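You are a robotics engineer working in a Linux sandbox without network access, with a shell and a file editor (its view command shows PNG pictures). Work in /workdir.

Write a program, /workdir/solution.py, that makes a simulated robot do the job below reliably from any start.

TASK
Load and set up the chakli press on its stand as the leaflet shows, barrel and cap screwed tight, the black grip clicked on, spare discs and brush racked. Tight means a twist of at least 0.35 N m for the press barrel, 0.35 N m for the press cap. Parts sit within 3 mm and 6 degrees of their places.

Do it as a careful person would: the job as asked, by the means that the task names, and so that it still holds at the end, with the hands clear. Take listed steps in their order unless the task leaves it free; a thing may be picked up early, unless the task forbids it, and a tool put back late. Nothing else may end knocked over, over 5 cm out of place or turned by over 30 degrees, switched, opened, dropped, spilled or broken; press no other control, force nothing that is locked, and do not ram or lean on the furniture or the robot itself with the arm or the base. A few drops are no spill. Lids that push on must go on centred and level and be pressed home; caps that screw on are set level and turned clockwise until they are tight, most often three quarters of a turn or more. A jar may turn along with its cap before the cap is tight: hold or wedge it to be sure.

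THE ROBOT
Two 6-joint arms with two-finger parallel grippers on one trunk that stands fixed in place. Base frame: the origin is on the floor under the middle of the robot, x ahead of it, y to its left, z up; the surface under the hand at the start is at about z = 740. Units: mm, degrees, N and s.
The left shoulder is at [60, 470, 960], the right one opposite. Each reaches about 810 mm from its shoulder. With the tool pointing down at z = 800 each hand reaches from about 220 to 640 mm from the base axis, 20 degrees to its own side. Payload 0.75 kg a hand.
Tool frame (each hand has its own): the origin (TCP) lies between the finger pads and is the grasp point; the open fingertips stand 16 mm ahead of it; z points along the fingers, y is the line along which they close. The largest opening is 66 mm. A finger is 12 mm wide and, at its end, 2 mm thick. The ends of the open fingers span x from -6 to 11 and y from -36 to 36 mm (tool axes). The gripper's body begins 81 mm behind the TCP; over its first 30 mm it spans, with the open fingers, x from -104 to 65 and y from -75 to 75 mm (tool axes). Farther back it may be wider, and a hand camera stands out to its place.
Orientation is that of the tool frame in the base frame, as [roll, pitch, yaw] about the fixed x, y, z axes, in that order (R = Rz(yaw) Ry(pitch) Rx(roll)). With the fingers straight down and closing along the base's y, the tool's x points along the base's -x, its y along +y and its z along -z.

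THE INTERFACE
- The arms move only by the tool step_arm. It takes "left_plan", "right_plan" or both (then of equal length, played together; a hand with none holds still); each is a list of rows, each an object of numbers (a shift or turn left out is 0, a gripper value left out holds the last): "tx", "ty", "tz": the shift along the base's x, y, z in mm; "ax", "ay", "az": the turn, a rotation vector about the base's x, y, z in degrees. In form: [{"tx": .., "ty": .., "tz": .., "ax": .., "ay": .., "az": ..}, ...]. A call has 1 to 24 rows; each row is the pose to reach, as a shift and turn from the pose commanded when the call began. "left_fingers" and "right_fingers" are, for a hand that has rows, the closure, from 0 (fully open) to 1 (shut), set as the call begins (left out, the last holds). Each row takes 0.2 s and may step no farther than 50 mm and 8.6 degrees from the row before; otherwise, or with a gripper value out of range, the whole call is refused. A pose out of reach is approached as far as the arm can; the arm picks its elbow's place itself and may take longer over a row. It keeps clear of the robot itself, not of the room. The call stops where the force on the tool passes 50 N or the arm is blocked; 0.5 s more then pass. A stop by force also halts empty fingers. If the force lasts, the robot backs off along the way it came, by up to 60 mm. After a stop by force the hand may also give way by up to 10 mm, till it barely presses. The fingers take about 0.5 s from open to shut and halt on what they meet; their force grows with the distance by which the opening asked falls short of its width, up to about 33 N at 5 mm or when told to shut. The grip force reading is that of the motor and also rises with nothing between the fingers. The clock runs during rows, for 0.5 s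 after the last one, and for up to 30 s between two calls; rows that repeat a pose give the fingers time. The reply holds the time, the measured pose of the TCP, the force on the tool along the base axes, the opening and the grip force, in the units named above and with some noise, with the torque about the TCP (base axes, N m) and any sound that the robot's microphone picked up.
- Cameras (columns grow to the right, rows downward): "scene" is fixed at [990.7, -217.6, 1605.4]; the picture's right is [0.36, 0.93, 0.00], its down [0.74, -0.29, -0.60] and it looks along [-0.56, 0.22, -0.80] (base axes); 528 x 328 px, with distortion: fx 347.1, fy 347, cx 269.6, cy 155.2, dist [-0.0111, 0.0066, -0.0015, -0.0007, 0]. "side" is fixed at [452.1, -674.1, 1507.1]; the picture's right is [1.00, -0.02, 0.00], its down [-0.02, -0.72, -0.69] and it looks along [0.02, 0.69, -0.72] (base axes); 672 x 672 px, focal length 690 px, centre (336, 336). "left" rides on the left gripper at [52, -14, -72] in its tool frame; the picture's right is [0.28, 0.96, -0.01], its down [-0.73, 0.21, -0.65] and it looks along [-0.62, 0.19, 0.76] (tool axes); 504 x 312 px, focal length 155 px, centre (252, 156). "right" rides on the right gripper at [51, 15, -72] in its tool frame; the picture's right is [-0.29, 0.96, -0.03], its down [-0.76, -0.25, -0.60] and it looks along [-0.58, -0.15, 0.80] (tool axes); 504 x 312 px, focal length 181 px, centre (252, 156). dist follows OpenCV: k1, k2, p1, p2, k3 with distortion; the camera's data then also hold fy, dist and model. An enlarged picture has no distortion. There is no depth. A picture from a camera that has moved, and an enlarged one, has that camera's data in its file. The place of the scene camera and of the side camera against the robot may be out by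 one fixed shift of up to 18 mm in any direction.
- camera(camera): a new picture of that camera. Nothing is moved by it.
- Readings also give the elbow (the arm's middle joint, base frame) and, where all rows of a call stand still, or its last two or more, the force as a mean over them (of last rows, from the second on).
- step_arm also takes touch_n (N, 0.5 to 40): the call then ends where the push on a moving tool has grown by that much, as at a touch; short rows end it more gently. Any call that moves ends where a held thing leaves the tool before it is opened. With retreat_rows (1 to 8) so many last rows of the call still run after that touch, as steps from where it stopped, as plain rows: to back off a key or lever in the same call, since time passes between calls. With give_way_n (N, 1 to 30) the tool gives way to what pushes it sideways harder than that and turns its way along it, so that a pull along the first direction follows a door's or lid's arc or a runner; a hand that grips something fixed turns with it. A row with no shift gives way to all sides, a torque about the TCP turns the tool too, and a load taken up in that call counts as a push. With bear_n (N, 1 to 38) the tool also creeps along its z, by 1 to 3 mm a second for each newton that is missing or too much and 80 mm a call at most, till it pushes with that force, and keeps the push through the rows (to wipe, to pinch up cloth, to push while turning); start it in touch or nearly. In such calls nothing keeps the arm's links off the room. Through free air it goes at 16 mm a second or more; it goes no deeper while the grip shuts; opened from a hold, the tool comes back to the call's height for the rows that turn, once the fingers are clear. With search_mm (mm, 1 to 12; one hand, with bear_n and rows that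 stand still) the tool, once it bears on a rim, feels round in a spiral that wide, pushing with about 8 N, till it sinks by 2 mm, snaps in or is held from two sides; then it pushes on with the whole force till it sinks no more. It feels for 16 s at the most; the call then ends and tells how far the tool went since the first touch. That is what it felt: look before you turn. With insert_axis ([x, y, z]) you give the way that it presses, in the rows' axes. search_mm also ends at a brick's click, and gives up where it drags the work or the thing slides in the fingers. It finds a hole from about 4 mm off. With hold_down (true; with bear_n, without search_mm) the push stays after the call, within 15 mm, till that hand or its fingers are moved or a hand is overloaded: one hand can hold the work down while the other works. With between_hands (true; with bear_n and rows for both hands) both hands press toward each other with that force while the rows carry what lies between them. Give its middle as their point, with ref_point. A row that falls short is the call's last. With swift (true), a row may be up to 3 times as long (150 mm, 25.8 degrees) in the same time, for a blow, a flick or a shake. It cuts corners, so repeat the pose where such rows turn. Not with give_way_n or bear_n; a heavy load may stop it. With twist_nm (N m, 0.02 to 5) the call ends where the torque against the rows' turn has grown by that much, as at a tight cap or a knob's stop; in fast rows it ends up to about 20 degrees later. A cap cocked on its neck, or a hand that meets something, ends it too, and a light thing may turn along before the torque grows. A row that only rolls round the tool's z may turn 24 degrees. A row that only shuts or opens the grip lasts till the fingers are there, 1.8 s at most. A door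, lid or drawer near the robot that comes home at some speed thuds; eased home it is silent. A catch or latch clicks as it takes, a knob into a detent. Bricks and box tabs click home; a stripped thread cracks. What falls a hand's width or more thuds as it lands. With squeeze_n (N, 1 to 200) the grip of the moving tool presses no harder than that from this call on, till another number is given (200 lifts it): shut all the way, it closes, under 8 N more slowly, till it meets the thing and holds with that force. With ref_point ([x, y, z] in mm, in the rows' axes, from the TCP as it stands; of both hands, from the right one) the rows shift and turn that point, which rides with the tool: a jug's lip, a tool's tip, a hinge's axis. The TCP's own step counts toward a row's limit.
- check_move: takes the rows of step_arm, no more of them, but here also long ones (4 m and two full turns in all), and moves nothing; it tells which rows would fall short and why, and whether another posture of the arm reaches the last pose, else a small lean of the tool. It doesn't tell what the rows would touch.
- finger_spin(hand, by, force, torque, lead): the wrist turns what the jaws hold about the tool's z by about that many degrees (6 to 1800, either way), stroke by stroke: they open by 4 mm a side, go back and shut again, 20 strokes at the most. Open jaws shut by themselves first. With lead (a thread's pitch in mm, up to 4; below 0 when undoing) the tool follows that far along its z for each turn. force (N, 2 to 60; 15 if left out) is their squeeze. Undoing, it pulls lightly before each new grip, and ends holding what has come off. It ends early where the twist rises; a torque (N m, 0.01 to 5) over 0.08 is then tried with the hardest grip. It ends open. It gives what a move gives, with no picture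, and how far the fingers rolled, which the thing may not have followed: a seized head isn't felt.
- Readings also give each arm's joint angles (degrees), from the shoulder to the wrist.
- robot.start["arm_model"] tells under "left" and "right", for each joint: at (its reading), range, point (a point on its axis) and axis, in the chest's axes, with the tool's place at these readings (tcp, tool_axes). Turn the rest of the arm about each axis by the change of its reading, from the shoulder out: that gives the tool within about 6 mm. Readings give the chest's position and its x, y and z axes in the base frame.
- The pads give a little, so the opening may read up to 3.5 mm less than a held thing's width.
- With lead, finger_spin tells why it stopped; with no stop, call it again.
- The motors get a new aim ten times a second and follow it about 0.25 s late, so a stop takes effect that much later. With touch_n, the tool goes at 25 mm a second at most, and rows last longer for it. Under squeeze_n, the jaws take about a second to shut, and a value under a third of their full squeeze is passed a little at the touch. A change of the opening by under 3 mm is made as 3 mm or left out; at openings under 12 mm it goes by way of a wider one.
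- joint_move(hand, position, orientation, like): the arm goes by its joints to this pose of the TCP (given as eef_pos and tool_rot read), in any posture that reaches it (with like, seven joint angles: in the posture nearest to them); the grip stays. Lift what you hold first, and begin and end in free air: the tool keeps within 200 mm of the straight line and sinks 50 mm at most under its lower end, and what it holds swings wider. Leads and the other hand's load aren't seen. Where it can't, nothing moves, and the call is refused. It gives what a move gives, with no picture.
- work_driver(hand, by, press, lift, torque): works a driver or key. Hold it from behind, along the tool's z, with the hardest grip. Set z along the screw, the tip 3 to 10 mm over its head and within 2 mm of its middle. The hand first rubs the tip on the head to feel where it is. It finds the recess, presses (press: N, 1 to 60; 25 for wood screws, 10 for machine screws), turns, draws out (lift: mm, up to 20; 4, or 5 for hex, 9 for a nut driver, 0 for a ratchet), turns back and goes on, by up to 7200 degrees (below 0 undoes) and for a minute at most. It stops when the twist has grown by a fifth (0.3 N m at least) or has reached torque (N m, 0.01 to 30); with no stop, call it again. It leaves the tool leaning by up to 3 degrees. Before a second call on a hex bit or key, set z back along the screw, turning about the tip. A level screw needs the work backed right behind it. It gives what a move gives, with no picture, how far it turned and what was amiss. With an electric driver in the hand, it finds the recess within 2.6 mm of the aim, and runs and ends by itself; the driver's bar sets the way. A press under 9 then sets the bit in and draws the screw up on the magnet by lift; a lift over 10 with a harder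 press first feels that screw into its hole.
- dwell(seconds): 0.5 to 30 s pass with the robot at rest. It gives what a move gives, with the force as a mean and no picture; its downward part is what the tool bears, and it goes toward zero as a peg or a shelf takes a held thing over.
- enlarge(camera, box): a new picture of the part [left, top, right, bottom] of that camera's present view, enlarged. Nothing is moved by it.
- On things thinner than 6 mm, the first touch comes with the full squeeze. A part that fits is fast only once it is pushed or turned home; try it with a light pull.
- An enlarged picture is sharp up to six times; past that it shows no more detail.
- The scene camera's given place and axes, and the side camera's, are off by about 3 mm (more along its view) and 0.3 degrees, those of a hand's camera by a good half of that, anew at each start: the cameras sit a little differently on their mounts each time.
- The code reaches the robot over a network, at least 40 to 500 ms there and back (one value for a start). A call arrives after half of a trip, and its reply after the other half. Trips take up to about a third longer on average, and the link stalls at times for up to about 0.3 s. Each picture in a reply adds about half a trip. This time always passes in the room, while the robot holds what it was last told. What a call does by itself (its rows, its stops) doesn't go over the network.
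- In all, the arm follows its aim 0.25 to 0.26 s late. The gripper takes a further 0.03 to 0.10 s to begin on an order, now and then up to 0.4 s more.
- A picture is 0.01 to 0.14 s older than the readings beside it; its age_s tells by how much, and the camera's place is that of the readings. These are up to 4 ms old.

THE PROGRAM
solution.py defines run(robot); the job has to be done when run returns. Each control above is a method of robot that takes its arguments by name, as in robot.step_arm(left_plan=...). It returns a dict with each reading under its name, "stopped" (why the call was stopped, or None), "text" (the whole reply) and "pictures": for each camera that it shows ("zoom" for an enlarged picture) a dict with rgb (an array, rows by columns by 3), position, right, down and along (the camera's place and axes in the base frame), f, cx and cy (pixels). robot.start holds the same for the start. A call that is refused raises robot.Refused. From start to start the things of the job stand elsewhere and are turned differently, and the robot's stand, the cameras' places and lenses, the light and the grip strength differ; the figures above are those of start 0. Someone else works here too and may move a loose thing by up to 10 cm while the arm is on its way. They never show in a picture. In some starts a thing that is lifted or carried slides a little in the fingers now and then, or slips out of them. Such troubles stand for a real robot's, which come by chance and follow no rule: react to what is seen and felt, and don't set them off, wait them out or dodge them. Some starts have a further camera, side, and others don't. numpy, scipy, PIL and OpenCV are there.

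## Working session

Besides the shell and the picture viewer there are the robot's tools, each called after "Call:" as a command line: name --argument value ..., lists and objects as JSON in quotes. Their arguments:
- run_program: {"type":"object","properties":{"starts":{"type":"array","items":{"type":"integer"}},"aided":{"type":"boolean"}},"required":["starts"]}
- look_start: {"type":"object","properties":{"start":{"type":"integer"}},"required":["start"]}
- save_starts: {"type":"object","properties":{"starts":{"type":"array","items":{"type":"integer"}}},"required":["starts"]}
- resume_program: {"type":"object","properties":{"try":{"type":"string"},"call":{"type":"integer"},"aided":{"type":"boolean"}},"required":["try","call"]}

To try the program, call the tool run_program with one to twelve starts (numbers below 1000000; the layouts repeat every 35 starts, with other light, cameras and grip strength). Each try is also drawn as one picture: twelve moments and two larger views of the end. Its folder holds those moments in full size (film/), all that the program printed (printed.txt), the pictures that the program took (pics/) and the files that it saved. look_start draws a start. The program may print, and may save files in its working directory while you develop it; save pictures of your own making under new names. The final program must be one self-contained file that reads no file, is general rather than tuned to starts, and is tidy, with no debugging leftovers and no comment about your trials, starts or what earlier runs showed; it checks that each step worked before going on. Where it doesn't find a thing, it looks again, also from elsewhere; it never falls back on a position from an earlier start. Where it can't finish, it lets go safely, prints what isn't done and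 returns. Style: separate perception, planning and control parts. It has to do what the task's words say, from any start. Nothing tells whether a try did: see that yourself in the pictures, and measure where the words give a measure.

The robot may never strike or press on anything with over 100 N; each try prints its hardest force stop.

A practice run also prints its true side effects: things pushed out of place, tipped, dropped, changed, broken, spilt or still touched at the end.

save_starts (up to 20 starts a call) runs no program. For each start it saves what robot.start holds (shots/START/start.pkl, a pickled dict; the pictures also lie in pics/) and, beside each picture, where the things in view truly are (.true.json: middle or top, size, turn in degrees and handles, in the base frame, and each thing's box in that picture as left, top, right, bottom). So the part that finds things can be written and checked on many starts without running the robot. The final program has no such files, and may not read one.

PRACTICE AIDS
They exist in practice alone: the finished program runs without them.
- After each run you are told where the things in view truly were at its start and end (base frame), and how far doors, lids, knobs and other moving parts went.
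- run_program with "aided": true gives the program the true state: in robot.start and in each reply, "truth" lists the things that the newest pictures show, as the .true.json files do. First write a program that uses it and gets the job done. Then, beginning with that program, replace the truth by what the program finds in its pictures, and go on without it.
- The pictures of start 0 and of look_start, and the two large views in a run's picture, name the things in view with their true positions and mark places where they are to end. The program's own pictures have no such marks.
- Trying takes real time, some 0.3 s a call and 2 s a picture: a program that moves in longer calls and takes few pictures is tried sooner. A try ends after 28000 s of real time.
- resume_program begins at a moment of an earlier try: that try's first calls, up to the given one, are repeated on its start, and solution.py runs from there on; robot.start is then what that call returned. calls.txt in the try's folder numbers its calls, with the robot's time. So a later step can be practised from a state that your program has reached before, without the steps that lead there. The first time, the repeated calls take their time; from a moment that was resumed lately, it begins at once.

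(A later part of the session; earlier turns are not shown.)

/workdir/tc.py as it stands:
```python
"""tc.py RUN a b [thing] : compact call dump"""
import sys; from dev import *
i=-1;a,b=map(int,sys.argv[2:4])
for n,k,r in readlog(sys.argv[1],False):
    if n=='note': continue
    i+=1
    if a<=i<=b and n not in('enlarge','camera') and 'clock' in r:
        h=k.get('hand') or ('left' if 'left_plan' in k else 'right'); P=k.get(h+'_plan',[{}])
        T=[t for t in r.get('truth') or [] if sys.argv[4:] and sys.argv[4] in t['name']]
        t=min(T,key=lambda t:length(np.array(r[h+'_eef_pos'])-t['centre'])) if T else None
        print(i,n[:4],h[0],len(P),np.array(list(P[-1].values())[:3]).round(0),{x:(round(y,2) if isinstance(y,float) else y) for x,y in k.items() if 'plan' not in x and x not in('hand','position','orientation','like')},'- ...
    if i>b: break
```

```bash
cd /workdir && cat src/z_job.py
```

```text
# ============================================================================ the job

WING_LEAD = 2.0     # degrees by which the wing grip is set ahead, since the cap drags it along


@dataclass
class Step:
    """One picture of the leaflet. A place is given as a part that is already there and a point in its frame."""
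    part: Part
    rims: list          # the places where the part meets a rim on its way down
    seat: tuple
    drop: float = 0.0   # how far above its seat it is let go, where the fingers cannot follow it down
    slack: float = 2.0  # how far short of its seat it may rest before it is screwed or pressed home
    snug: bool = False  # whether the bore past its rim may grip it
    attitude: np.ndarray = field(default_factory=lambda: np.eye(4))
    done: bool = False


def leaflet_steps(scene):
    stand, middle = scene.stand, POCKET * [1, 1, 0]
    ring, star, barrel, dough, plunger, wing, cap, grip, brush = scene.parts[len(SLOTS):]
    scene.parts[:len(SLOTS)] = sorted(scene.parts[:len(SLOTS)], key=lambda disc: disc.centre[0])
    on_edge = turn(Y * 90) @ shift(-scene.parts[0].middle)
    return [*(Step(disc, [(stand, slot + Z * 22.5)], (stand, slot + Z * 9), attitude=on_edge)
              for disc, slot in zip(scene.parts, SLOTS)),
            Step(ring, [(stand, middle)], (stand, POCKET)),
            Step(star, [], (ring, Z * 5.6), drop=14.5),
            Step(barrel, [(ring, Z * RING_HEIGHT)], (ring, Z * 8), slack=6.5),
            Step(dough, [(barrel, Z * 85)], (barrel, Z * 0), drop=49.5, slack=5),
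            Step(plunger, [(barrel, Z * 88)], (barrel, Z * 58.2), slack=1, snug=True),
            Step(wing, [(barrel, Z * 87.3)], (barrel, Z * 70.2), attitude=turn(Z * WING_LEAD)),
            Step(cap, [(plunger, Z * 71), (plunger, Z * 57), (barrel, Z * 88)], (barrel, Z * 76.5), slack=7),
            Step(grip, [(plunger, Z * 88)], (plunger, Z * 74), slack=3.5),
            Step(brush, [(stand, SOCKET + Z * 18)], (stand, SOCKET), slack=4)]


class Job(Hands):
    """Works through the leaflet, checks each step and tries it again after a mishap."""

    steps = ()
    berth = None    # where the stand was put for the work
    vain_pulls = 0  # how often in a row the stand has been pulled without going along
    presses = 0     # how often the grip has been pressed
    wing_lead = WING_LEAD

    def work(self):
        self.persist(self.get_bearings)
        self.steps = leaflet_steps(self.scene)
        self.persist(self.arrange_stand)
        self.order_discs()
        sequels = {BARREL: self.screw_barrel, DOUGH: self.retighten_barrel, WING: self.check_plunger,
                   CAP: self.screw_cap, GRIP: self.click_grip}
        for step in self.steps:
            if step.part.kind is DISC and SKIP_DISCS:  # DEV
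                continue  # DEV
            for arm in self.arms:
                arm.snapped = False
            self.persist(self.mount, step)
            if step.part.kind in sequels:
                self.persist(sequels[step.part.kind], step)
            step.done = True

    def persist(self, action, *arguments):
        for _ in range(6):
            try:
                self.recover()
                return action(*arguments)
            except Mishap as mishap:
                say("MISHAP", mishap)  # DEV
                reason = str(mishap)
        raise Stuck(reason)

    def step_of(self, kind):
        return next(step for step in self.steps if step.part.kind is kind)

    def recover(self):
        """After something went wrong: empty the hands, find what has fallen or got lost, and fetch the stand back."""
        for arm in self.arms:
            part = arm.load
            if part and not self.unload(arm):
                self.find_fallen(part)
        if self.steps and self.scene.missing():
            self.find_missing()
        if self.berth is not None and length(self.scene.stand.centre - self.berth) > 20:
            self.arrange_stand()

    def unload(self, arm):
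        """Let go of a part where that is safe. Tells whether it was still in the fingers."""
        if arm.load is self.scene.stand:
            self.release_stand(arm)
        elif arm.load.mounted:
            self.end_stroke(arm)
        elif holding(arm):
            self.lay_down(arm)
        else:
            self.let_go(arm)
            return False
        return True

    def find_fallen(self, part):
        """Find a part that has left the fingers: in its seat, if it hung over that, or round about."""
        last_seen = part.centre
        step = next(step for step in self.steps if step.part is part)
        seat = self.place_of(step, step.seat)
        if length((carry(seat, part.middle) - last_seen)[:2]) < 15:
            part.pose = seat
            if self.inspect(part):
                part.mounted = self.is_in(step)
                return
        self.refind(part, last_seen)
        part.mounted = self.is_in(step)

    def place_of(self, step, place, above=0.0):
        base, point = place
        scene = self.scene
        spot = carry(base.pose, point * scene.scale) + Z * above * scene.scale
        return shift(spot) @ turn(Z * heading(scene.stand.pose[:, 0])) @ step.attitude

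    def sits(self, step, slack=0.0):
        """Whether a part was last seen at its place, or no more than `slack` above it."""
        part, seat = step.part, self.place_of(step, step.seat)
        off = carry(part.pose - seat, part.middle)
        say("SITS", part.name, carry(inverse(self.scene.stand.pose), part.pose[:3, 3]) / part.scale, off, part.offset(part.pose, seat)[1])  # DEV
        return (length(off[:2]) < (5 if part.kind.soft else 3) and -3 < off[2] < max(2.5, slack + 1)
                and part.offset(part.pose, seat)[1] < 6)

    def is_in(self, step):
        """Whether a part was last seen where it needs no lifting: at its place, or with its foot in a snug bore."""
        if not step.snug:
            return self.sits(step, step.slack)
        off = (step.part.pose - self.place_of(step, step.rims[0]))[:3, 3]
        return length(off[:2]) < 6 and off[2] < -3

    def arrange_stand(self):
        """Slide the stand to where both hands reach it well, after clearing its way; a long way in several pulls."""
        stand, planner = self.scene.stand, self.planner
        for _ in range(9):
            way, blockers = planner.stand_shift()
            say("stand shift", way, [b.name for b in blockers], planner.stand_cost(stand.pose), planner.stand_cost(shift(way) @ stand.pose))  # DEV
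            move = min([Move(np.inf), *(planner.clearing(part, planner.room_for_press(way)) for part in blockers)], key=COST)
            while not blockers and length(way) > 9 and not np.isfinite((move := planner.shifting(stand, way)).cost):
                way = 0.6 * way
            if not np.isfinite(move.cost) or self.vain_pulls > 1:
                break
            if not self.take(move):
                continue
            if blockers:
                self.put_aside(move.arm, move.stopover)
                continue
            self.vain_pulls += 1
            if self.drag_stand(move.arm, way):
                self.vain_pulls = 0
        self.berth = stand.centre

    def order_discs(self):
        """Fill the slots toward the hand that takes the discs, so that the last one can serve to pass them on."""
        discs = self.steps[:len(SLOTS)]
        shoulder = self.handier(discs[0].part.centre).chain.shoulder
        first, last = (length(self.place_of(step, step.seat)[:3, 3] - shoulder) for step in (discs[0], discs[-1]))
        if first < last:
            self.steps[:len(SLOTS)] = discs[::-1]

    def fetch(self, step):
        part = step.part
        for _ in range(8):
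            move = self.planner.move(part, self.place_of(step, step.seat, step.drop))
            np.isfinite(move.cost) and say("STEP", move.part.name, move.cost, move.arm.name, move.hold.spot, move.hold.toward, move.stopover is not None and move.stopover[:3, 3], move.arm.chain.solve(move.part.pose @ move.grasp).round())  # DEV
            if self.take(move):
                if move.stopover is None:
                    return move.arm
                self.put_aside(move.arm, move.stopover)
        raise Mishap(f"the {part.name} could not be taken")

    def see_base(self, arm, step):
        """With the part in hand, see exactly where the things are that it has to meet. Tells whether they stayed."""
        scene, hover = self.scene, arm.pose
        bases = [base for base in dict([*step.rims, step.seat]) if base.kind in (RING, BARREL)]
        lookout = self.planner.lookout(arm, [scene.stand, *bases])
        aside = length((lookout - hover)[:3, 3]) > 1
        say("  lookout", (lookout - hover)[:3, 3] @ hover[:3, :3])  # DEV
        if aside:
            self.travel(arm, lookout, 120)
        if not self.check_stand(arm):
            return False
        for base in bases:
            found = scene.refine(base, [arm.look(np.vstack(base.solids()), 6)], sigmas=(1.5, 1.5, 0.6, 0, 0, 2))
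            if found.good and found.shown > 90:
                base.pose = found.pose
        if aside:
            self.travel(arm, hover, 120)
        return True

    def put_in(self, arm, step, spread):
        seat = self.place_of(step, step.seat, step.drop)
        height = (self.place_of(step, step.rims[0]) - seat)[2, 3] if step.rims else 0
        alike = self.bring(arm, seat, height)
        if not self.see_base(arm, step):
            return False
        seat = self.place_of(step, step.seat, step.drop) @ alike
        if step.snug:
            return self.push_in(arm, seat @ arm.grasp, height)
        for base, point in step.rims:
            depth = 8 if base.kind is PLUNGER else 3    # the plunger gives way on the dough
            if not self.pass_rim(arm, self.place_of(step, (base, point)) @ alike, spread, depth):
                return False
        return (self.hang if step.drop else self.set_down)(arm, seat @ arm.grasp, step.slack)

    def mount(self, step):
        part, seat = step.part, self.place_of(step, step.seat)
        if part.kind is STAR and not part.mounted and length((part.centre - seat[:3, 3])[:2]) < 14:
            self.level_in(part, self.scene.part(RING))
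            part.pose = seat
            self.persist(self.mount, self.step_of(RING))
        elif not part.mounted:
            arm = self.fetch(step)
            if not any(self.put_in(arm, step, spread) for spread in (0.8, 1.3, 0.8, 1.8)):
                raise Mishap(f"the {part.name} did not go in")
            part.mounted = True
            self.let_go(arm, step.drop * part.scale)
        elif step.snug and not self.sits(step):
            self.push_on(part, seat, BY_PIN)
        if not self.inspect(part):
            self.find_fallen(part)
        part.mounted = self.is_in(step)
        if not self.sits(step, step.slack):
            raise Mishap(f"the {part.name} does not sit in its place")
        if part.kind is RING:
            self.scene.make_fast(part)

    def check_plunger(self, _):
        """The plunger has to be upright for the cap, and the wing grip may have brushed it."""
        self.mount(self.step_of(PLUNGER))

    def screw_barrel(self, step):
        self.screw(step.part, BARREL_HOME)
        if not (self.inspect(step.part) and self.sits(step)):
            raise Mishap("the barrel is tight short of its seat")
        self.scene.make_fast(step.part)

    def retighten_barrel(self, _):
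        """The dough's weight settles the star disc, which eases the barrel on it."""
        self.screw(self.scene.part(BARREL), BARREL_AGAIN)

    def screw_cap(self, step):
        wing, plunger = self.scene.part(WING), self.scene.part(PLUNGER)
        self.screw(step.part, CAP_HOME)
        if not (self.inspect(step.part, wing) and self.sits(step)):
            raise Mishap("the cap is tight short of its seat")
        wing.pose = wing.settled(wing.pose, 10)
        askew = (heading(wing.pose[:, 0]) - heading(self.scene.stand.pose[:, 0]) + 90) % 180 - 90
        say("askew", askew, self.wing_lead)  # DEV
        if abs(askew) > 5:
            self.turn_back(wing, self.wing_lead - 2 * askew)
            self.wing_lead -= askew
            raise Mishap("the wing grip has turned along with the cap")
        plunger.pose = shift([*step.part.pose[:2, 3], plunger.pose[2, 3]])
        self.inspect(plunger)

    def click_grip(self, step):
        grip, cap = step.part, self.scene.part(CAP)
        if not any(arm.snapped for arm in self.arms):
            self.click_on(grip, carry(cap.pose, Z * CAP_HEIGHT * cap.scale) + Z * 3, self.presses)
            self.presses += 1
        if not (self.inspect(grip) and self.sits(step) and any(arm.snapped for arm in self.arms)):
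            raise Mishap("the black grip did not click on")

    def finish(self):
        """Leave nothing in the fingers, and the hands clear of the work."""
        for _ in range(4):
            try:
                for arm in self.arms:
                    if arm.load:
                        self.unload(arm)
                return self.park()
            except (Mishap, Stuck) as trouble:
                reason = str(trouble)
        for arm in self.arms:
            arm.set_gap(WIDEST)
        raise Stuck(reason)


def run(robot):
    job = Job(robot)
    for action in (job.work, job.finish):
        try:
            action()
        except (Mishap, Stuck) as trouble:
            undone = [step.part.name for step in job.steps if not step.done] if job.steps else ["the whole job"]
            print(f"Stopped, because {trouble}. Not done: {', '.join(undone or ['parking the hands'])}.")
```

```bash
cd /workdir && cat src/j_skills.py
```

```text
# ============================================================================ control: handling

HOVER = 16.0    # how high over its first rim a part is held to be looked at
PECKS = np.array([0 * X, 0 * X, 1.4 * X, -1.4 * X, Y, -Y])   # round a rim; widest along the camera's view
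LEAST_TWIST = 0.42      # the twist that the task asks for, with the wrist's own friction


def holding(arm):
    """Whether the fingers stand as far apart as the part that they took is wide."""
    width = arm.hold.width * arm.load.scale
    return max(0.55, width - (12 if arm.load.kind.soft else 4.5)) < arm.gap < width + 3


class Hands(Scout):
    """The skills: take, carry, put in, let go, screw, click on."""

    bearing = 1.0   # how many times harder than usual a hand has to bear down on what it tightens

    def take(self, move):
        """Close the fingers on a part. Tells whether it did, or found the part elsewhere and needs a new plan."""
        part, arm = move.part, move.arm
        if not self.approach(move):
            return False
        tool, width = part.pose @ move.grasp, move.hold.width * part.scale
        self.close_in(arm, tool, move.hold.depth + 9, abs(opening(move.hold, part.scale) - width) / 2)
        if move.hold.grounded:
            arm.line_to(shift(-Z * 1.5) @ tool, 10, force=-3 * Z)
        slide = inverse(tool) @ arm.pose
        if move.hold.inside:
            arm.widen(width)
        else:
            arm.set_gap(0, rows=4, squeeze_n=4 if part.kind.soft else 200)
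        say("  closed", part.name, "gap", arm.gap, "of", width, difference(slide, np.eye(4)))  # DEV
        arm.load, arm.hold = part, move.hold
        arm.grasp = move.grasp @ motion(difference(slide, np.eye(4)) * [1, 0, 1, 0, 1, 0])
        if not holding(arm):
            raise Mishap(f"the fingers did not close on the {part.name}")
        return True

    def seize(self, move):
        """Take a part that has to be where it was last seen. Returns the arm."""
        if not self.take(move):
            raise Mishap(f"the {move.part.name} is not where it was")
        return move.arm

    def approach(self, move):
        """Bring the open hand over a part, with two looks on the way. Tells whether it lies about as planned."""
        part, arm = move.part, move.arm
        if not np.isfinite(move.cost):
            raise Stuck(f"the {part.name} cannot be reached")
        planned, gap = part.pose, opening(move.hold, part.scale)
        self.travel(arm, backed_off(arm, part.pose @ move.grasp, 80))
        if abs(arm.gap - gap) > 3:
            arm.set_gap(gap, squeeze_n=200)
        views = []
        for distance in (35, None):
            views.append(arm.look(np.vstack(part.solids()), 12))
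            if not self.see(part, views, edge_on=move.hold.flat):
                self.refind_stand() if part is self.scene.stand else self.refind(part)
                return False
            if (np.array(part.offset(part.pose, planned)) > 8).any():
                return False
            if distance:
                arm.line_to(backed_off(arm, part.pose @ move.grasp, distance), 80)
        return True

    def see(self, part, views, edge_on):
        """Bring a part's pose up to date from pictures. Seen edge on, it takes its height from what it stands on."""
        scene = self.scene
        if part is scene.stand:
            return self.see_stand(views[-1], 8)
        if edge_on and abs(sunk := scene.sunk(part, part.pose)) < 6:
            part.pose = shift(Z * sunk) @ part.pose
        sigmas = (3, 3, 0 if edge_on else 2.5, 3, 3, 6)
        found = scene.refine(part, views[-1:], 8, sigmas)
        if found.good and len(views) > 1 and part.offset(found.pose, part.pose)[0] < 3:
            part.pose = found.pose
            jointly = scene.refine(part, views, 0, sigmas)
            found = jointly if jointly.score > found.score - 0.055 else found
        found.score += part.kind.ragged
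        if found.good:
            part.pose = part.settled(found.pose)
        return found.good

    def close_in(self, arm, tool, above, play):
        """Bring the open fingers down round a part."""
        for _ in range(3):
            self.settle(arm, shift(Z * above) @ tool, min(2.5, 0.5 * play))
            arm.line_to(tool, 20)
            if length((arm.pose - tool)[:3, 3]) > 1.5:
                arm.line_to(tool, 10)
            if length((arm.pose - tool)[:3, 3]) < 3:
                return
        raise Mishap("the fingers did not get round the part")

    @staticmethod
    def settle(arm, tool, tolerance, tries=4):
        """Come down to a pose in free air, again if the joints stick too far beside it."""
        for attempt in range(tries):
            if attempt:
                arm.line_to(shift(Z * 5) @ tool, 30, rest=0)
            arm.line_to(tool, 15 if attempt else 40)
            say("   settle", difference(arm.pose, tool))  # DEV
            if length((arm.pose - tool)[:2, 3]) < tolerance:
                break

    def check_load(self, arm):
        """See how the part sits in the fingers. Returns by how many mm it has slid."""
        part, tool = arm.load, arm.pose
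        if not holding(arm):
            raise Mishap(f"the {part.name} has slipped out")
        before = part.pose = tool @ inverse(arm.grasp)
        squash = min(1, (arm.gap + 1) / (arm.hold.width * part.scale)) if part.kind.soft else 1
        wobble = 0 if arm.hold.flat or part.kind.soft else 1.5
        found = match_held(part, arm.look(np.vstack(part.solids()), 10), tool, squash, wobble)
        say("  held", part.name, found.score, int(found.shown), arm.gap, carry(found.pose - part.pose, part.middle) @ arm.pose[:3, :3], difference(found.pose, part.pose)[3:] @ arm.pose[:3, :3])  # DEV
        if found.good:
            part.pose, arm.grasp = found.pose, inverse(found.pose) @ tool
        elif found.score < 0.3:
            raise Mishap(f"the {part.name} is not in the fingers as it was taken")
        return np.linalg.norm(carry(part.pose - before, part.shape.corners), axis=1).max()

    def bring(self, arm, goal, height):
        """Carry the held part over a pose. Returns the turn, of those that leave it the same, that it has there."""
        for _ in range(3):
            alike = self.planner.best_alike(arm, goal)
            if alike is None:
                raise Mishap(f"the {arm.load.name} cannot be set down as it is held")
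            self.travel(arm, arm.chain.within_reach(shift(Z * (height + HOVER)) @ goal @ alike @ arm.grasp, 20), 120)
            if self.check_load(arm) < 5:
                break
        return alike

    def pass_rim(self, arm, place, spread, depth):
        """Lower the held part `depth` mm past a rim that it meets within `spread` mm of this place, if it goes in."""
        for aside in carry(turn(Z * heading((place @ arm.grasp)[:, 0])), spread * PECKS):
            tool = place @ arm.grasp
            aim = shift(aside) @ tool
            self.settle(arm, shift(Z * 4) @ aim, 1.2, 2)
            for deep in range(3, depth + 7, 3):
                arm.line_to(shift(-Z * deep) @ aim, 12, learn=False)
                sunk = (tool - arm.pose)[2, 3]
                say("   rim", 0, deep, difference(arm.pose, tool)[:3] @ self.scene.stand.pose[:3, :3], difference(arm.pose, tool)[3:])  # DEV
                if sunk > depth:
                    return True
                if deep - sunk > 3:
                    break
            arm.line_to(shift(Z * 9) @ aim, 30)
            if self.check_load(arm) > 8:
                break
        return False

    @staticmethod
    def set_down(arm, tool, slack):
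        """Lower the held part till it rests, pushing if that is over `slack` mm short. Tells whether it came near."""
        for push in (2, 5, 8):
            arm.line_to(shift(-Z * 1.5) @ tool, 30, force=-push * Z)
            say("   down", push, difference(arm.pose, tool))  # DEV
            if (arm.pose - tool)[2, 3] < slack:
                return True
        return (arm.pose - tool)[2, 3] < slack + 5

    @staticmethod
    def push_home(arm, tool):
        """Push the held part down a bore that grips it, with little more force than that takes."""
        push = 0
        for _ in range(30):
            short = (arm.pose - tool)[2, 3]
            if short < 0.8 or push > 28:
                break
            aim = max(short - 6, 0)
            arm.line_to(shift(Z * aim) @ tool, 20, force=-push * Z)
            say("   push", push, arm.force[2], difference(arm.pose, tool))  # DEV
            push += np.clip(0.6 * ((arm.pose - tool)[2, 3] - aim), -1, 3)

    def push_in(self, arm, tool, depth):
        """Push the held part so deep into a bore that may grip it. Tells whether it entered."""
        self.settle(arm, shift(Z * (depth + 3)) @ tool, 0.8)
        arm.load.mounted = True
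        self.push_home(arm, tool)
        arm.load.mounted = (arm.pose - tool)[2, 3] < depth - 4
        return arm.load.mounted

    def push_on(self, part, seat, holds):
        """Set a part upright and home that is in its bore already, where lifting it would take the press along."""
        move, _ = self.planner.stroke(part, holds)
        arm = self.seize(move)
        tool = min(seat @ part.symmetries @ arm.grasp, key=lambda tool: length(difference(tool, arm.pose)[3:]))
        arm.line_to(shift(Z * max((arm.pose - tool)[2, 3], 0)) @ tool, 15, learn=False)
        self.push_home(arm, tool)
        self.let_go(arm)

    def hang(self, arm, tool, slack):
        """Hold a part still at a pose, or as much higher as the fingers need to open. Tells whether it got there."""
        fingers = carry(tool, hand_points(round(arm.gap), arm.side))
        room = 3.5 if arm.load.kind.soft else 1.2
        tool = shift(Z * max(0, Relief(self.scene, arm.load).overlap(fingers, 0) + room)) @ tool
        self.settle(arm, tool, 0.7, 10)
        if (arm.pose - tool)[2, 3] < -0.5:
            arm.line_to(shift(Z * 0.5) @ tool, 10)
        return (arm.pose - tool)[2, 3] < slack

    def let_go(self, arm, drop=0.0):
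        """Open the fingers, little by little if the part has a drop to fall, and draw back to where the hand sees it."""
        part, tool = arm.load, arm.pose
        part.pose, arm.load = shift(-Z * drop) @ tool @ inverse(arm.grasp), None
        if not drop:
            arm.exert(tool)
        else:
            arm.widen(arm.hold.width * part.scale + 1)
            if part.kind.soft:
                arm.line_to(shift(Z * 10) @ tool, 30)
        arm.set_gap(opening(arm.hold, part.scale), rows=3)
        arm.line_to(arm.chain.within_reach(shift(Z * 25) @ tool, 20), 40)
        self.travel(arm, backed_off(arm, tool, 85), 100)

    def level_in(self, disc, ring):
        """Free a disc that has caught on the ring's top: the socket bears it while the ring slides from under it."""
        stand, overhang = self.scene.stand, unit((disc.centre - ring.centre) * [1, 1, 0])
        way = carry(stand.pose, (SOCKET + Z * 7) * stand.scale) - ring.pose[:3, 3]
        arm = self.seize(self.planner.shifting(ring, way))
        home, ring.mounted = arm.pose, False
        before, after = way - 3 * overhang, way + 7 * overhang
        for stage in (Z * 40, before + Z * 26, before, after, after + Z * 26, Z * 40):
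            arm.line_to(shift(stage) @ home, 25)
        if not (self.pass_rim(arm, shift(Z * 7) @ ring.pose, 1, 3) and self.set_down(arm, home, 2)):
            raise Mishap(f"the {ring.name} did not go back in")
        ring.mounted = True
        self.let_go(arm)

    def put_aside(self, arm, place):
        alike = self.bring(arm, place, 14 * (arm.load.kind is DISC))
        self.set_down(arm, place @ alike @ arm.grasp, 4)
        self.let_go(arm)

    def lay_down(self, arm):
        """Put what a hand holds on a free place, going by feel."""
        arm.load.pose = arm.pose @ inverse(arm.grasp)
        place = self.planner.resting_place(arm)
        if place is not None:
            tool = place @ self.planner.best_alike(arm, place) @ arm.grasp
            self.travel(arm, arm.chain.within_reach(shift(Z * 25) @ tool, 20), 120)
            self.set_down(arm, tool, 4)
        self.let_go(arm)

    def end_stroke(self, arm):
        part, seated = arm.load, arm.load.pose
        self.let_go(arm)
        part.pose = seated
        self.check_stand(arm)

    def screw(self, part, tightening):
        """Turn a part down its thread, stroke by stroke, until it has borne the twist long enough."""
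        beats = tightening.beats
        for _ in range(20):
            part.pose = part.settled(part.pose)
            move, angle = self.planner.stroke(part, tightening.holds)
            arm = self.seize(move)
            begun = arm.q[5]  # DEV
            if self.spin(arm, angle):
                beats = self.tighten(arm, tightening, beats)
            say("  stroke", part.name, arm.name, angle, begun - arm.q[5], beats)  # DEV
            self.end_stroke(arm)
            if beats <= 0:
                return
        raise Stuck(f"the {part.name} does not get tight")

    @staticmethod
    def spin(arm, angle):
        """Turn the held part clockwise down its thread, bearing on the stand. Tells whether the twist has risen."""
        start = arm.pose
        axis = (start @ inverse(arm.grasp))[:3, 3]
        arm.exert(start, 5)
        path = [shift(-Z * LEAD * a / 360) @ turn(-Z * a, axis) @ start for a in np.linspace(0, angle, 60)[1:]]
        reply = arm.follow(arm.chain.solve(np.array(path)), 34, force=-7 * Z, twist_nm=0.2)
        return bool(reply["stopped"]) or arm.torque[2] > 0.2

    def tighten(self, arm, tightening, beats):
        """Keep up the twist on the held part for some beats, or till it turns on or slips far. Returns those left.

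        A beat counts the less, the weaker the twist was. Where the pads or the stand slip, the hand bears down harder.
        """
        start, turned = arm.pose, 0
        axis = (start @ inverse(arm.grasp))[:3, 3]
        asked = wanted = tightening.twist
        for _ in range(3 * tightening.beats + 10):
            here = shift(Z * (arm.pose - start)[2, 3]) @ turn(-Z * turned, axis) @ start
            arm.exert(here, self.bearing * tightening.push, asked)
            before, turned = turned, difference(start, arm.pose)[5]
            if turned > max(before + 2.2, 10) and arm.torque[2] > LEAST_TWIST:
                self.bearing = min(self.bearing + 0.35, 1.7)
            beats -= np.interp(arm.torque[2], [LEAST_TWIST, 0.82 * wanted], [0, 1])
            asked = min(asked + np.clip(0.5 * (wanted - arm.torque[2]), -0.3, 0.07), 1.3 * wanted)
            say("   twist", turned, arm.torque[2], arm.force[2], (arm.pose - start)[2, 3])  # DEV
            if beats <= 0 or turned > 32:
                break
        return beats

    def turn_back(self, wing, angle):
        """Wrench the wing grip anticlockwise, which eases the cap on it, and leave it turned by an angle."""
        arm = self.seize(self.planner.easiest(wing, BY_WINGS_RING))
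        start = arm.pose
        for turned in (max(angle, 16), angle):
            arm.line_to(turn(Z * turned, wing.centre) @ start, 12, force=-7 * Z)
        self.let_go(arm)
        self.check_stand(arm)

    def click_on(self, grip, rod, tries):
        """Press the grip home while the other hand pinches the rod, which spares the dough.

        Once that was tried in vain, the pinch is canted so that the rod also binds in the cap,
        and made nearer to the fingertips, which leaves the grip a longer way down to them.
        """
        cost, holder, pinch, presser, press = self.planner.brace(rod, carry(grip.pose, Z * GRIP_HEIGHT * grip.scale))
        say("brace", cost, holder.name, holder.chain.solve(pinch).round(), pinch[:3, 2], presser.chain.solve(press).round())  # DEV
        if not np.isfinite(cost):
            raise Stuck("the press cannot be reached with both hands")
        holder.set_gap(WIDEST, squeeze_n=200)
        presser.set_gap(0, squeeze_n=200)
        self.travel(holder, pinch @ shift(-Z * 60))
        try:
            self.pinch(holder, pinch @ shift(-Z * min(2 * tries ** 0.6, 4.5)), ROD_WIDTH * grip.scale)
            pinched, self.active = holder.pose, None
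            self.travel(presser, presser.chain.within_reach(shift(Z * 25) @ press, 20), 120)
            if tries:
                holder.roll(-7 * np.sign(holder.q[5]))
            self.press(presser, shift(0.6 * (holder.pose @ inverse(pinched) @ press - press)[:3, 3]) @ press)
            holder.line_to(shift(Z) @ pinched, 15, force=2 * Z)
            say("  lifted", difference(holder.pose, pinched))  # DEV
        finally:
            if self.active is presser:
                self.park()
            self.active = holder
            holder.set_gap(WIDEST, rows=3)
            holder.line_to(pinch @ shift(-Z * 60), 60)

    @staticmethod
    def pinch(arm, tool, width):
        """Reach level for an upright rod and close on it, a little higher or lower if the fingers meet something."""
        for higher in (0, 2, -2, 4):
            for _ in range(4):
                arm.line_to(shift(Z * (higher + 4)) @ tool @ shift(-Z * 6), 50, rest=0)
                arm.line_to(shift(Z * higher) @ tool, 15)
                say("   pinch", difference(arm.pose, tool)[:3] @ tool[:3, :3])  # DEV
                if length((arm.pose - tool)[:3, 3] - Z * higher) < 1.5:
                    break
            arm.set_gap(0, rows=4)
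            say("   pinched", arm.gap, difference(arm.pose, tool)[:3] @ tool[:3, :3])  # DEV
            if abs(arm.gap + 1 - width) < 3:
                return
            arm.set_gap(WIDEST, rows=3)
        raise Mishap("the fingers did not close on the plunger's rod")

    def press(self, arm, tool):
        """Push down with the shut fingers, harder and harder until there is a snap."""
        self.settle(arm, shift(Z * 5) @ tool, 1.5)
        arm.line_to(tool, 15, force=-2 * Z)
        for push in range(4, 47, 3):
            if arm.snapped or arm.force[2] > 37 or (tool - arm.pose)[2, 3] > 11:
                break
            arm.exert(shift(Z * (arm.pose - tool)[2, 3]) @ tool, push)
            say("   press", push, arm.force[2], difference(arm.pose, tool)[:3])  # DEV
        arm.exert(arm.pose)
        arm.line_to(arm.chain.within_reach(shift(Z * 25) @ tool, 20), 40)

    def drag_stand(self, arm, way):
        """Slide the stand in short steps, pulling the harder the more it lags. Tells whether it went along.

        The hand bears down only as much as keeps the fingers from riding up out of the pocket.
        """
        start, pull, gone = arm.pose, 11 * unit(way), 0
        outward = unit((start[:3, 3] - arm.chain.shoulder) * [1, 1, 0])
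        for _ in range(int(length(way) / 10) + 7):
            aim = shift(unit(way) * min(gone + 12, length(way))) @ start
            push = 2 + 0.45 * abs(pull @ outward) + max((arm.pose - start)[2, 3], 0)
            arm.line_to(aim, 40, force=pull - push * Z)
            lag, gone = (aim - arm.pose)[:3, 3], (arm.pose - start)[:3, 3] @ unit(way)
            pull += 0.18 * lag * [1, 1, 0]
            say("  dragged", lag, pull, arm.gap, arm.force)  # DEV
            if lag[2] < -3.5 or length(pull) > 25 or gone > length(way) - 4:
                break
        self.release_stand(arm)
        return gone > 5

    def release_stand(self, arm):
        stand, before = self.scene.stand, self.scene.stand.pose
        self.let_go(arm)
        after, stand.pose = stand.pose, before
        self.scene.move_stand(shift([*after[:2, 3], before[2, 3]]) @ turn(Z * heading(after[:, 0])))
        self.refind_stand()
```

```bash
cd /workdir && python tc.py runs/057_start225 636 648 plunger; cat src/f_scene.py
```

```text
636 step l 6 [ 12.   5. -14.] {} -> [649.5, 293.7, 821.0] F [-8.3, 3.1, 1.7] gap 30.5 0.0  ([650.0, 292.0, 777.0], 4.0, 0)
637 step l 8 [ -3.  -2. -22.] {} -> [650.2, 293.2, 804.1] F [1.8, -0.2, 2.4] gap 30.5 0.1  ([650.0, 292.0, 777.0], 4.0, 0)
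638 step l 4 [ 4. -2. 21.] {} -> [650.4, 292.9, 804.9] F [11.9, -5.1, -3.6] gap 30.5 0.1  ([650.0, 292.0, 777.0], 4.0, 0)
639 step l 4 [0. 0. 0.] {'left_fingers': 1.0, 'squeeze_n': 200} -> [650.5, 292.6, 805.1] F [11.0, -4.2, -0.1] gap 9.2 33.0  ([650.0, 292.0, 778.0], 4.0, 0)
640 step l 4 [ 1. -1. 42.] {} -> [650.2, 292.9, 839.9] F [1.0, -0.3, -4.4] gap 6.2 32.6  ([650.0, 292.0, 784.0], 12.0, 0)
641 step l 13 [-114. -262.   46.] {} -> [540.0, 28.8, 887.9] F [4.6, -4.6, -4.0] gap 6.2 33.7  ([538.0, 32.0, 831.0], -37.0, 2)
642 step l 12 [-131. -123.   31.] {} -> [410.2, -97.3, 944.7] F [-0.2, -1.9, 3.6] gap 6.2 33.2  ([412.0, -93.0, 887.0], -71.0, 3)
644 step l 6 [-31.  26.  38.] {} -> [382.5, -69.9, 959.3] F [7.8, -12.0, -0.5] gap 5.9 33.2  ([389.0, -75.0, 902.0], -72.0, 15)
647 step l 6 [ 30. -27. -35.] {} -> [409.6, -99.0, 955.0] F [-6.6, 8.5, 5.2] gap 6.2 33.3  ([409.0, -97.0, 897.0], -71.0, 2)
648 join l 1 [] {} -> [410.0, -98.8, 955.0] F [-5.8, 9.5, 5.6] gap 6.2 33.1  ([409.0, -97.0, 897.0], -71.0, 2)


# ============================================================================ perception: the things on the table

class Part:
    """One thing of the job, at the scale of this press."""

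    def __init__(self, kind, scale):
        self.kind, self.name, self.scale = kind, kind.name, scale
        self.shape = kind.shape.scaled(scale)
        corners = self.shape.corners
        self.middle = (corners.min(axis=0) + corners.max(axis=0)) / 2
        self.pose = None
        self.mounted = False    # whether it rides on the stand
        self.anchor = None      # its pose in the stand's frame, once it is fast there
        turns = [turn(Z * a) for a in np.arange(0, 360, kind.period or 10)]
        flips = [np.eye(4), turn(X * 180, self.middle)][:1 + kind.reversible]
        self.symmetries = np.array([a @ b for b in flips for a in turns])

    @property
    def centre(self):
        return carry(self.pose, self.middle)

    def resting(self, tilt=0, height=0):
        """Its pose when it lies with this tilt, its middle over the origin."""
        pose = turn(Y * tilt) @ shift(-self.middle)
        return shift(Z * (height - carry(pose, self.shape.corners)[:, 2].min())) @ pose

    def ways_to_lie(self, tilt, height=0, step=12):
        """Its poses when it lies with this tilt, turned every way in steps of so many degrees."""
        period = (180 if self.kind.reversible else 360) if tilt else self.kind.period
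        return [turn(Z * yaw) @ self.resting(tilt, height) for yaw in np.arange(0, period or 1, step)]

    def ways_to_fall(self):
        """Its poses in every attitude, its middle at the origin."""
        return [turn(Z * yaw) @ turn(Y * tilt) @ turn(Z * spin) @ shift(-self.middle)
                for tilt in range(0, 91 if self.kind.reversible else 181, 15)
                for yaw in np.linspace(0, 360, int(28 * np.sin(np.radians(tilt))) + 1, endpoint=False)
                for spin in range(0, self.kind.period or 1, 15)]

    def settled(self, pose, tolerance=3):
        """A pose that is nearly one of rest, made exactly so."""
        for tilt, _ in self.kind.rests:
            for wanted in (tilt, 180 - tilt)[:1 + self.kind.reversible]:
                excess = angle_between(pose[:3, 2], Z) - wanted
                if abs(excess) < tolerance:
                    return turn(unit(np.cross(pose[:3, 2], Z)) * excess, carry(pose, self.middle)) @ pose
        return pose

    def offset(self, pose, other):
        """How far apart two poses of this part are, in mm and in degrees, its symmetries aside."""
        tilt = angle_between(pose[:3, 2], other[:3, 2])
        angle = min(tilt, 180 - tilt) if self.kind.reversible else tilt
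        if self.kind.period:
            angle = min(length(difference(alike, other)[3:]) for alike in pose @ self.symmetries)
        return length(carry(pose - other, self.middle)), angle

    def solids(self):
        return [carry(self.pose, hull.corners) for hull, _ in self.shape.solids]

    def screens(self, pose):
        """The shape and pose of the holder that may hide its foot, if it stands as it does in one."""
        (radius, height), (tilt, raised) = self.kind.holder, self.kind.rests[0]
        if height <= raised or abs(angle_between(pose[:3, 2], Z) - tilt) > 20:
            return []
        foot = [*carry(pose, self.middle)[:2], carry(pose, self.shape.corners)[:, 2].min()]
        return [(Shape(50).prism(polygon(radius, -5, 8), height + 5), shift(foot))]

    def overlaps(self, pose, other):
        def reaches_into(a, a_pose, b, b_pose):
            core = np.vstack([a.middle] + [0.6 * hull.corners + 0.4 * hull.corners.mean(axis=0) for hull, _ in a.shape.solids])
            return b.shape.distance(carry(inverse(b_pose) @ a_pose, core)).min() < (8 if a.kind is b.kind else 0)
        return reaches_into(self, pose, other, other.pose) or reaches_into(other, other.pose, self, pose)


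@dataclass(eq=False)
class Match:
    """Where pictures put a part: `score` is the share of its edges that they bear out, `shown` their length."""
    pose: np.ndarray
    score: float = 0.0
    shown: float = 0.0

    @property
    def good(self):
        return self.score > 0.42 and self.shown > 40

    @property
    def evidence(self):
        return (self.score - 0.4) * np.sqrt(self.shown)

    @property
    def sure(self):
        return self.score > 0.6 and self.evidence > 7


def match(part, pose, views, sigmas, reaches, blockers=(), play=(0, 0, 0), axes=np.eye(3)):
    """Fit a part to pictures whose cameras may each be out by `play` mm along their own axes.

    `sigmas` tell how far it may be shifted along, and turned about, the axes; `blockers` may hide it.
    """
    middle = carry(pose, part.middle)

    def placed(x):
        return shift(axes @ x[:3]) @ turn(axes @ x[3:6], middle) @ pose

    def sight(number, view):
        back = inverse(view.pose)
        return Sight(view, part.shape, lambda x: shift(x[6 + 3 * number:][:3]) @ back @ placed(x),
                     [(shape, back @ place, 0.3) for shape, place in blockers])

    sights = [sight(*numbered) for numbered in enumerate(views)]
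    fit = fit_edges(sights, np.r_[sigmas, np.tile(play, len(views))], reaches)
    return Match(placed(fit.unknowns), fit.score, fit.counts.sum() * part.shape.spacing)


def match_held(part, view, tool, squash, wobble):
    """Fit a part that is held, perhaps squashed, and may have slid or swung between the pads."""
    flatten = tool @ np.diag([1, squash, 1, 1]) @ inverse(tool)
    view.blockers = [blocker for blocker in view.blockers if blocker[0] is not part.shape]

    def fit_from(pose):
        return match(part, pose, [view], [2, 0.5, 2, wobble, 4, wobble], [4, 2.5, 1.5, 1, 0.7], axes=tool[:3, :3])

    found = fit_from(flatten @ part.pose)
    if found.score < 0.62:
        swung = [turn(tool[:3, 1] * angle, carry(tool, Z * 8)) @ flatten @ part.pose for angle in range(-36, 37, 12)]
        slid = [shift(s) @ pose for pose in swung for s in likely_shifts(view, part.shape, pose, 10, 1, tool[:3, ::2])]
        found = max([found] + [fit_from(pose) for pose in slid],
                    key=lambda other: (other.score - (0.25 if other is found else 0.3)) * other.shown)
    show("held", [Contour(view, part.shape, inverse(view.pose) @ found.pose)], f"{found.score:.2f}")  # DEV
    found.pose = inverse(flatten) @ found.pose
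    found.pose = frame(found.pose[:3, 3], found.pose[:3, 1], found.pose[:3, 2])
    return found


def best_views(part, pose, views, count=3):
    """The views that show most of a part."""
    sparse = part.shape.thinned(60)
    shares = []
    for view in views:
        seen_as = inverse(view.pose) @ pose
        contour = Contour(view, sparse, seen_as) if view.contains(view.project(carry(seen_as, part.middle)), -30) else ()
        shares.append(len(contour) and len(contour) / contour.total)
    return [views[i] for i in np.argsort(shares)[::-1][:count] if shares[i] > 0.5]


def landings(part, spots, step):
    """Each attitude of a part, with a grid of spots on the ground raised so that it just touches the ground there."""
    ground, (rows, columns) = np.pad(spots[..., 2], 20, mode="edge"), spots.shape[:2]
    for pose in part.ways_to_fall():
        points = carry(pose, part.shape.thinned(100).creases[:, :3])
        cells = (0.85 * points[:, :2] / step).round().astype(int) + 20
        heights = [ground[i:i + rows, j:j + columns] - z for (i, j), z in zip(cells, points[:, 2])]
        yield pose, np.dstack([spots[..., :2], np.max(heights, axis=0)])


def search(part, options, views, step, count):
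    """The likeliest places of a part. The options are poses, each with the grid of spots where it may lie so."""
    sparse = part.shape.thinned(100)
    guesses = [(score, shift(spots[row, column]) @ pose) for pose, spots in options
               for score, row, column in summits(vote(views, sparse, pose, spots, step, 160), 3, count)]
    tried, matches = [], []
    for _, pose in sorted(guesses, key=lambda guess: -guess[0]):
        if len(tried) < count and all(length(carry(pose - p, part.middle)) > 2.5 * step
                                      or part.offset(pose, p)[1] > 25 for p in tried):
            tried.append(pose)
            if chosen := best_views(part, pose, views):
                found = match(part, pose, chosen, [5, 5, 4, 6, 6, 12], [7, 4, 2.5, 1.5], part.screens(pose), (1, 1, 0))
                found.score -= max(0.0, echo(part, found.pose, chosen) - 0.25)
                matches.append(found)
    return matches


def echo(part, pose, views):
    """How well a part also fits when slid on by its own size: so it does where only a long edge was matched."""
    size, sparse = np.ptp(part.shape.corners, axis=0).max(), part.shape.thinned(100)
    ways = [sign * way for way in (pose[:3, 2], unit(np.cross(pose[:3, 2] + 1e-3 * X, Z))) for sign in (1, -1)]
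    supports = [np.concatenate([Contour(view, sparse, inverse(view.pose) @ shift(way * size) @ pose).support(0.9)
                                for view in views]) for way in ways]
    return max(support.sum() / (len(support) + 10) for support in supports)


def find_board(views, stand, side, top):
    """The board to one side of the stand: the corners of its top."""
    shape = Shape(5).prism(rectangle(-152, 152, -120, 120, -BOARD_HEIGHT), BOARD_HEIGHT)
    spots = grid(340, 580, -100, 100, 8) + [0, stand[1, 3] + side * 280, top]
    guesses = [(score, shift(spots[row, column]) @ turn(Z * yaw)) for yaw in range(-24, 25, 3)
               for score, row, column in summits(vote(views, shape.thinned(150), turn(Z * yaw), spots, 14, 900), 2, 1)]
    boards = []
    for _, pose in sorted(guesses, key=lambda guess: -guess[0])[:4]:
        def placed(x):
            return nudged(pose, [*x[:3], 0, 0, x[3]]) @ np.diag([1 + x[4], 1 + x[5], 1, 1])
        sights = [Sight(view, shape, lambda x, back=inverse(view.pose): back @ placed(x)) for view in views]
        fit = fit_edges(sights, [20, 20, 2, 5, 0.04, 0.04], [20, 12, 6, 3, 2])
        oddness = np.maximum(np.abs(fit.unknowns[4:]) - 0.07, 0).sum()
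        boards.append((fit.score - 4 * oddness, carry(placed(fit.unknowns), shape.corners[4:])))
    return max(boards, key=lambda board: board[0])[1]


def find_table_edge(views, height, things):
    """The table's near edge, as a pose whose x axis points onto the table. `things` are points known to be on it."""
    shape = Shape(8).line(-Y * 400, Y * 400)
    shape.solids.append((Hull(rectangle(1, 2, -400, 400, -2), rectangle(1, 2, -400, 400, -1)), None))
    edges = []
    for yaw in np.arange(-14, 14.1, 0.5):
        pose = turn(Z * yaw)
        nearest = carry(inverse(pose), things)[:, 0].min()
        spots = grid(nearest - 120, nearest + 10, 0, 0, 3) + Z * height
        edges += [(score, shift(spots[row, 0]) @ pose)
                  for score, row, _ in summits(vote(views, shape, pose, spots, 4, 900), 2, 1)]
    score, pose = max(edges, key=lambda edge: edge[0])
    say("table edge", score, pose[0, 3], heading(pose[:, 0]))  # DEV
    return pose if score > 0.55 else shift([things[:, 0].min(), 0, height])


class Scene:
    """What is known of the table and of everything on it."""

    def __init__(self, stand_pose, scale):
        self.scale = scale
        self.stand = Part(STAND, scale)
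        self.stand.pose = stand_pose
        self.table = stand_pose[2, 3] - STAND_HEIGHT * scale
        self.parts = [Part(kind, scale) for kind in
                      [DISC] * len(SLOTS) + [RING, STAR, BARREL, DOUGH, PLUNGER, WING, CAP, GRIP, BRUSH]]
        self.boards, self.holders, self.edge = [], [], None

    def part(self, kind):
        return next(part for part in self.parts if part.kind is kind)

    def known(self, *but):
        return [part for part in [self.stand, *self.parts] if part.pose is not None and part not in but]

    def missing(self):
        return [part for part in self.parts if part.pose is None]

    def move_stand(self, pose):
        change = pose @ inverse(self.stand.pose)
        for part in self.known():
            if part.mounted or part is self.stand:
                part.pose = change @ part.pose if part.anchor is None else pose @ part.anchor

    def make_fast(self, part):
        """Take a part to stay upright on the pocket's axis, at the height at which it was last seen."""
        pose = inverse(self.stand.pose) @ part.settled(part.pose)
        part.anchor = shift((POCKET * self.scale - pose[:3, 3]) * [1, 1, 0]) @ pose
        part.pose = self.stand.pose @ part.anchor

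    def chart(self, views):
        """Find the boards and the table's edge."""
        self.boards = [find_board(views, self.stand.pose, side, self.table + BOARD_HEIGHT) for side in (1, -1)]
        self.edge = find_table_edge(views, self.table, np.vstack(self.boards + self.stand.solids()))

    def note_holders(self):
        """Mark the room that the rack, blocks and holder take under and beside the parts that came on them."""
        for part in self.known(self.stand):
            radius, height = part.kind.holder
            if radius:
                self.holders.append(polygon(radius, self.table + BOARD_HEIGHT + height, 12, centre=part.centre))

    def ground(self, spots):
        """The spots, set on the table, on a board or on the stand."""
        spots = spots * [1, 1, 0] + Z * self.table
        for corners, height in zip([self.stand.solids()[0], *self.boards], [STAND_HEIGHT * self.scale] + 2 * [BOARD_HEIGHT]):
            inside = Hull(corners + Z * 50, corners - Z * 50).distance(spots.reshape(-1, 3)) < 0
            spots[inside.reshape(spots.shape[:-1]), 2] = self.table + height
        return spots

    def sunk(self, part, pose):
        """How far a part at a pose reaches below the ground there."""
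        corners = carry(pose, part.shape.corners)
        return (self.ground(0.8 * corners + 0.2 * carry(pose, part.middle)) - corners)[:, 2].max()

    def plausible(self, part, found):
        """Whether a part could be where it was found: over the table, not sunk into it, and clear of the others.

        A sure find may reach into the place of another part, which it will have pushed aside.
        """
        centre = carry(found.pose, part.middle)
        if part.kind is DISC and abs(found.pose[2, 2]) < 0.3 and self.ground(centre[None])[0, 2] > self.table + 20:
            return False    # an empty slot of the stand looks like a disc seen edge on
        return (carry(inverse(self.edge), centre)[0] > 0 and self.sunk(part, found.pose) < 6 + 10 * (part.kind is not DISC)
                and all(length(other.centre - centre) > 12 for other in self.known(part))
                and not any(part.overlaps(found.pose, other) for other in self.known(part)
                            if other.kind is part.kind or not found.sure))

    def offers(self, views, leeway, area=(220, 720, -600, 620), step=5):
        """Finds for the missing parts. By `leeway`, these lie as usual (0), at rest (1) or anyhow (2)."""
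        spots, offers = self.ground(grid(*area, step)), []
        for part in {part.name: part for part in self.missing()}.values():
            count = 9 * sum(other.kind is part.kind for other in self.parts) + 4 * leeway ** 2
            options = landings(part, spots, step) if leeway == 2 else [
                (pose, spots) for rest in part.kind.rests[:1 + leeway] for pose in part.ways_to_lie(*rest)]
            offers += [(found, part.kind) for found in search(part, options, views, step, count)
                       if found.score > (0.45 if leeway else 0.55)]
        return offers

    def adopt(self, offers):
        """Place missing parts by the best offers that are plausible, using those up. Returns the parts and finds."""
        adopted = []
        for found, kind in sorted(offers, key=lambda offer: -offer[0].evidence):
            part = next((part for part in self.missing() if part.kind is kind), None)
            if part and self.plausible(part, found):
                part.pose = part.settled(found.pose)
                say("found", part.name, part.centre, part.pose[:3, 2], found.score, found.evidence)  # DEV
                offers.remove((found, kind))
                adopted.append((part, found))
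        return adopted

    def reconsider(self, part, views):
        """Give a part the attitude, about where it was found, that close pictures bear out best."""
        x, y, _ = part.centre
        spots = self.ground(grid(x - 54, x + 54, y - 54, y + 54, 3))
        finds = [found for found in search(part, landings(part, spots, 3), views, 3, 12) if self.plausible(part, found)]
        part.pose = max([Match(part.pose), *finds], key=lambda found: found.evidence).pose

    def neighbours(self, part, *but):
        return [other for other in self.known(part, *but) if length(other.centre - part.centre) < 170]

    def refine(self, part, views, reach=0, sigmas=(3, 3, 2.5, 3, 3, 6), tips=()):
        """Fit a part to close pictures, near where it is thought to be, or else tipped from there by some angles."""
        def best_of(poses):
            return max((match(part, pose, views, sigmas, [4, 2.5, 1.5, 1], others + part.screens(pose), play)
                        for pose in poses), key=lambda found: found.evidence)

        others = [(other.shape, other.pose) for other in self.neighbours(part)]
        play = (0.5, 0.5, 1) if len(views) > 1 else (0, 0, 1)
        shifts = [np.zeros(3)]
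        if reach:
            ray = unit(part.centre - views[-1].pose[:3, 3])
            across = likely_shifts(views[-1], part.shape, part.pose, reach, 2)
            shifts += [5 * ray, -5 * ray, *across] if sigmas[2] else [s - ray * s[2] / ray[2] for s in across]
        found = best_of(shift(s) @ part.pose for s in shifts)
        if tips and found.score < 0.6:
            tipped = best_of(part.pose @ turn(axis * angle) for angle in tips for axis in polygon(1, 0, 8))
            found = tipped if tipped.score > max(0.5, found.score + 0.05) else found
        show(part.name, [Contour(views[-1], part.shape, inverse(views[-1].pose) @ found.pose)], f"{found.score:.2f}")  # DEV
        say("  see", part.name, found.score, int(found.shown), carry(found.pose - part.pose, part.middle), difference(found.pose, part.pose)[3:])  # DEV
        return found
```

```bash
cd /workdir && cat lg; for r in runs/04[3-9]_* runs/05*; do [ -f $r/log.txt ] && awk -v r=$r '/ held /{print r, $0}' $r/log.txt; done > /tmp/held.txt; wc -l /tmp/held.txt; head -3 /tmp/held.txt; ls runs/057_start225 | head -20
```

```text
#!/bin/bash
# lg RUN [from-call [to-call]] : compact log
awk -v a=${2:-0} -v b=${3:-99999} '{n=substr($1,2)+0; if($1~/^\[/)keep=(n>=a&&n<=b); if(keep)print}' /workdir/runs/$1/log.txt | sed -E 's/^\[([0-9]+) [0-9]+s cpu[0-9]+\]/\1/; s/\[ +/[/g; s/ +\]/]/g; s/([0-9]\.[0-9])[0-9]([] ])/\1\2/2g' | tr -s ' '
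1440 /tmp/held.txt
runs/043_start105 [164 298s cpu37]   held spare disc 0.53 92 1.2 [ 0.99 -0.25 -1.78] [-0. -0.  0.]
runs/043_start105 [190 343s cpu38]   held spare disc 0.63 88 1.2 [ 0.24 -0.29 -1.87] [-0. -0. -0.]
runs/043_start105 [218 388s cpu39]   held spare disc 0.68 88 1.2 [ 0.95 -0.16 -1.94] [ 0. -0. -0.]
calls.txt
film
film.png
log.pkl
log.txt
ov
pics
printed.txt
solution.py
```

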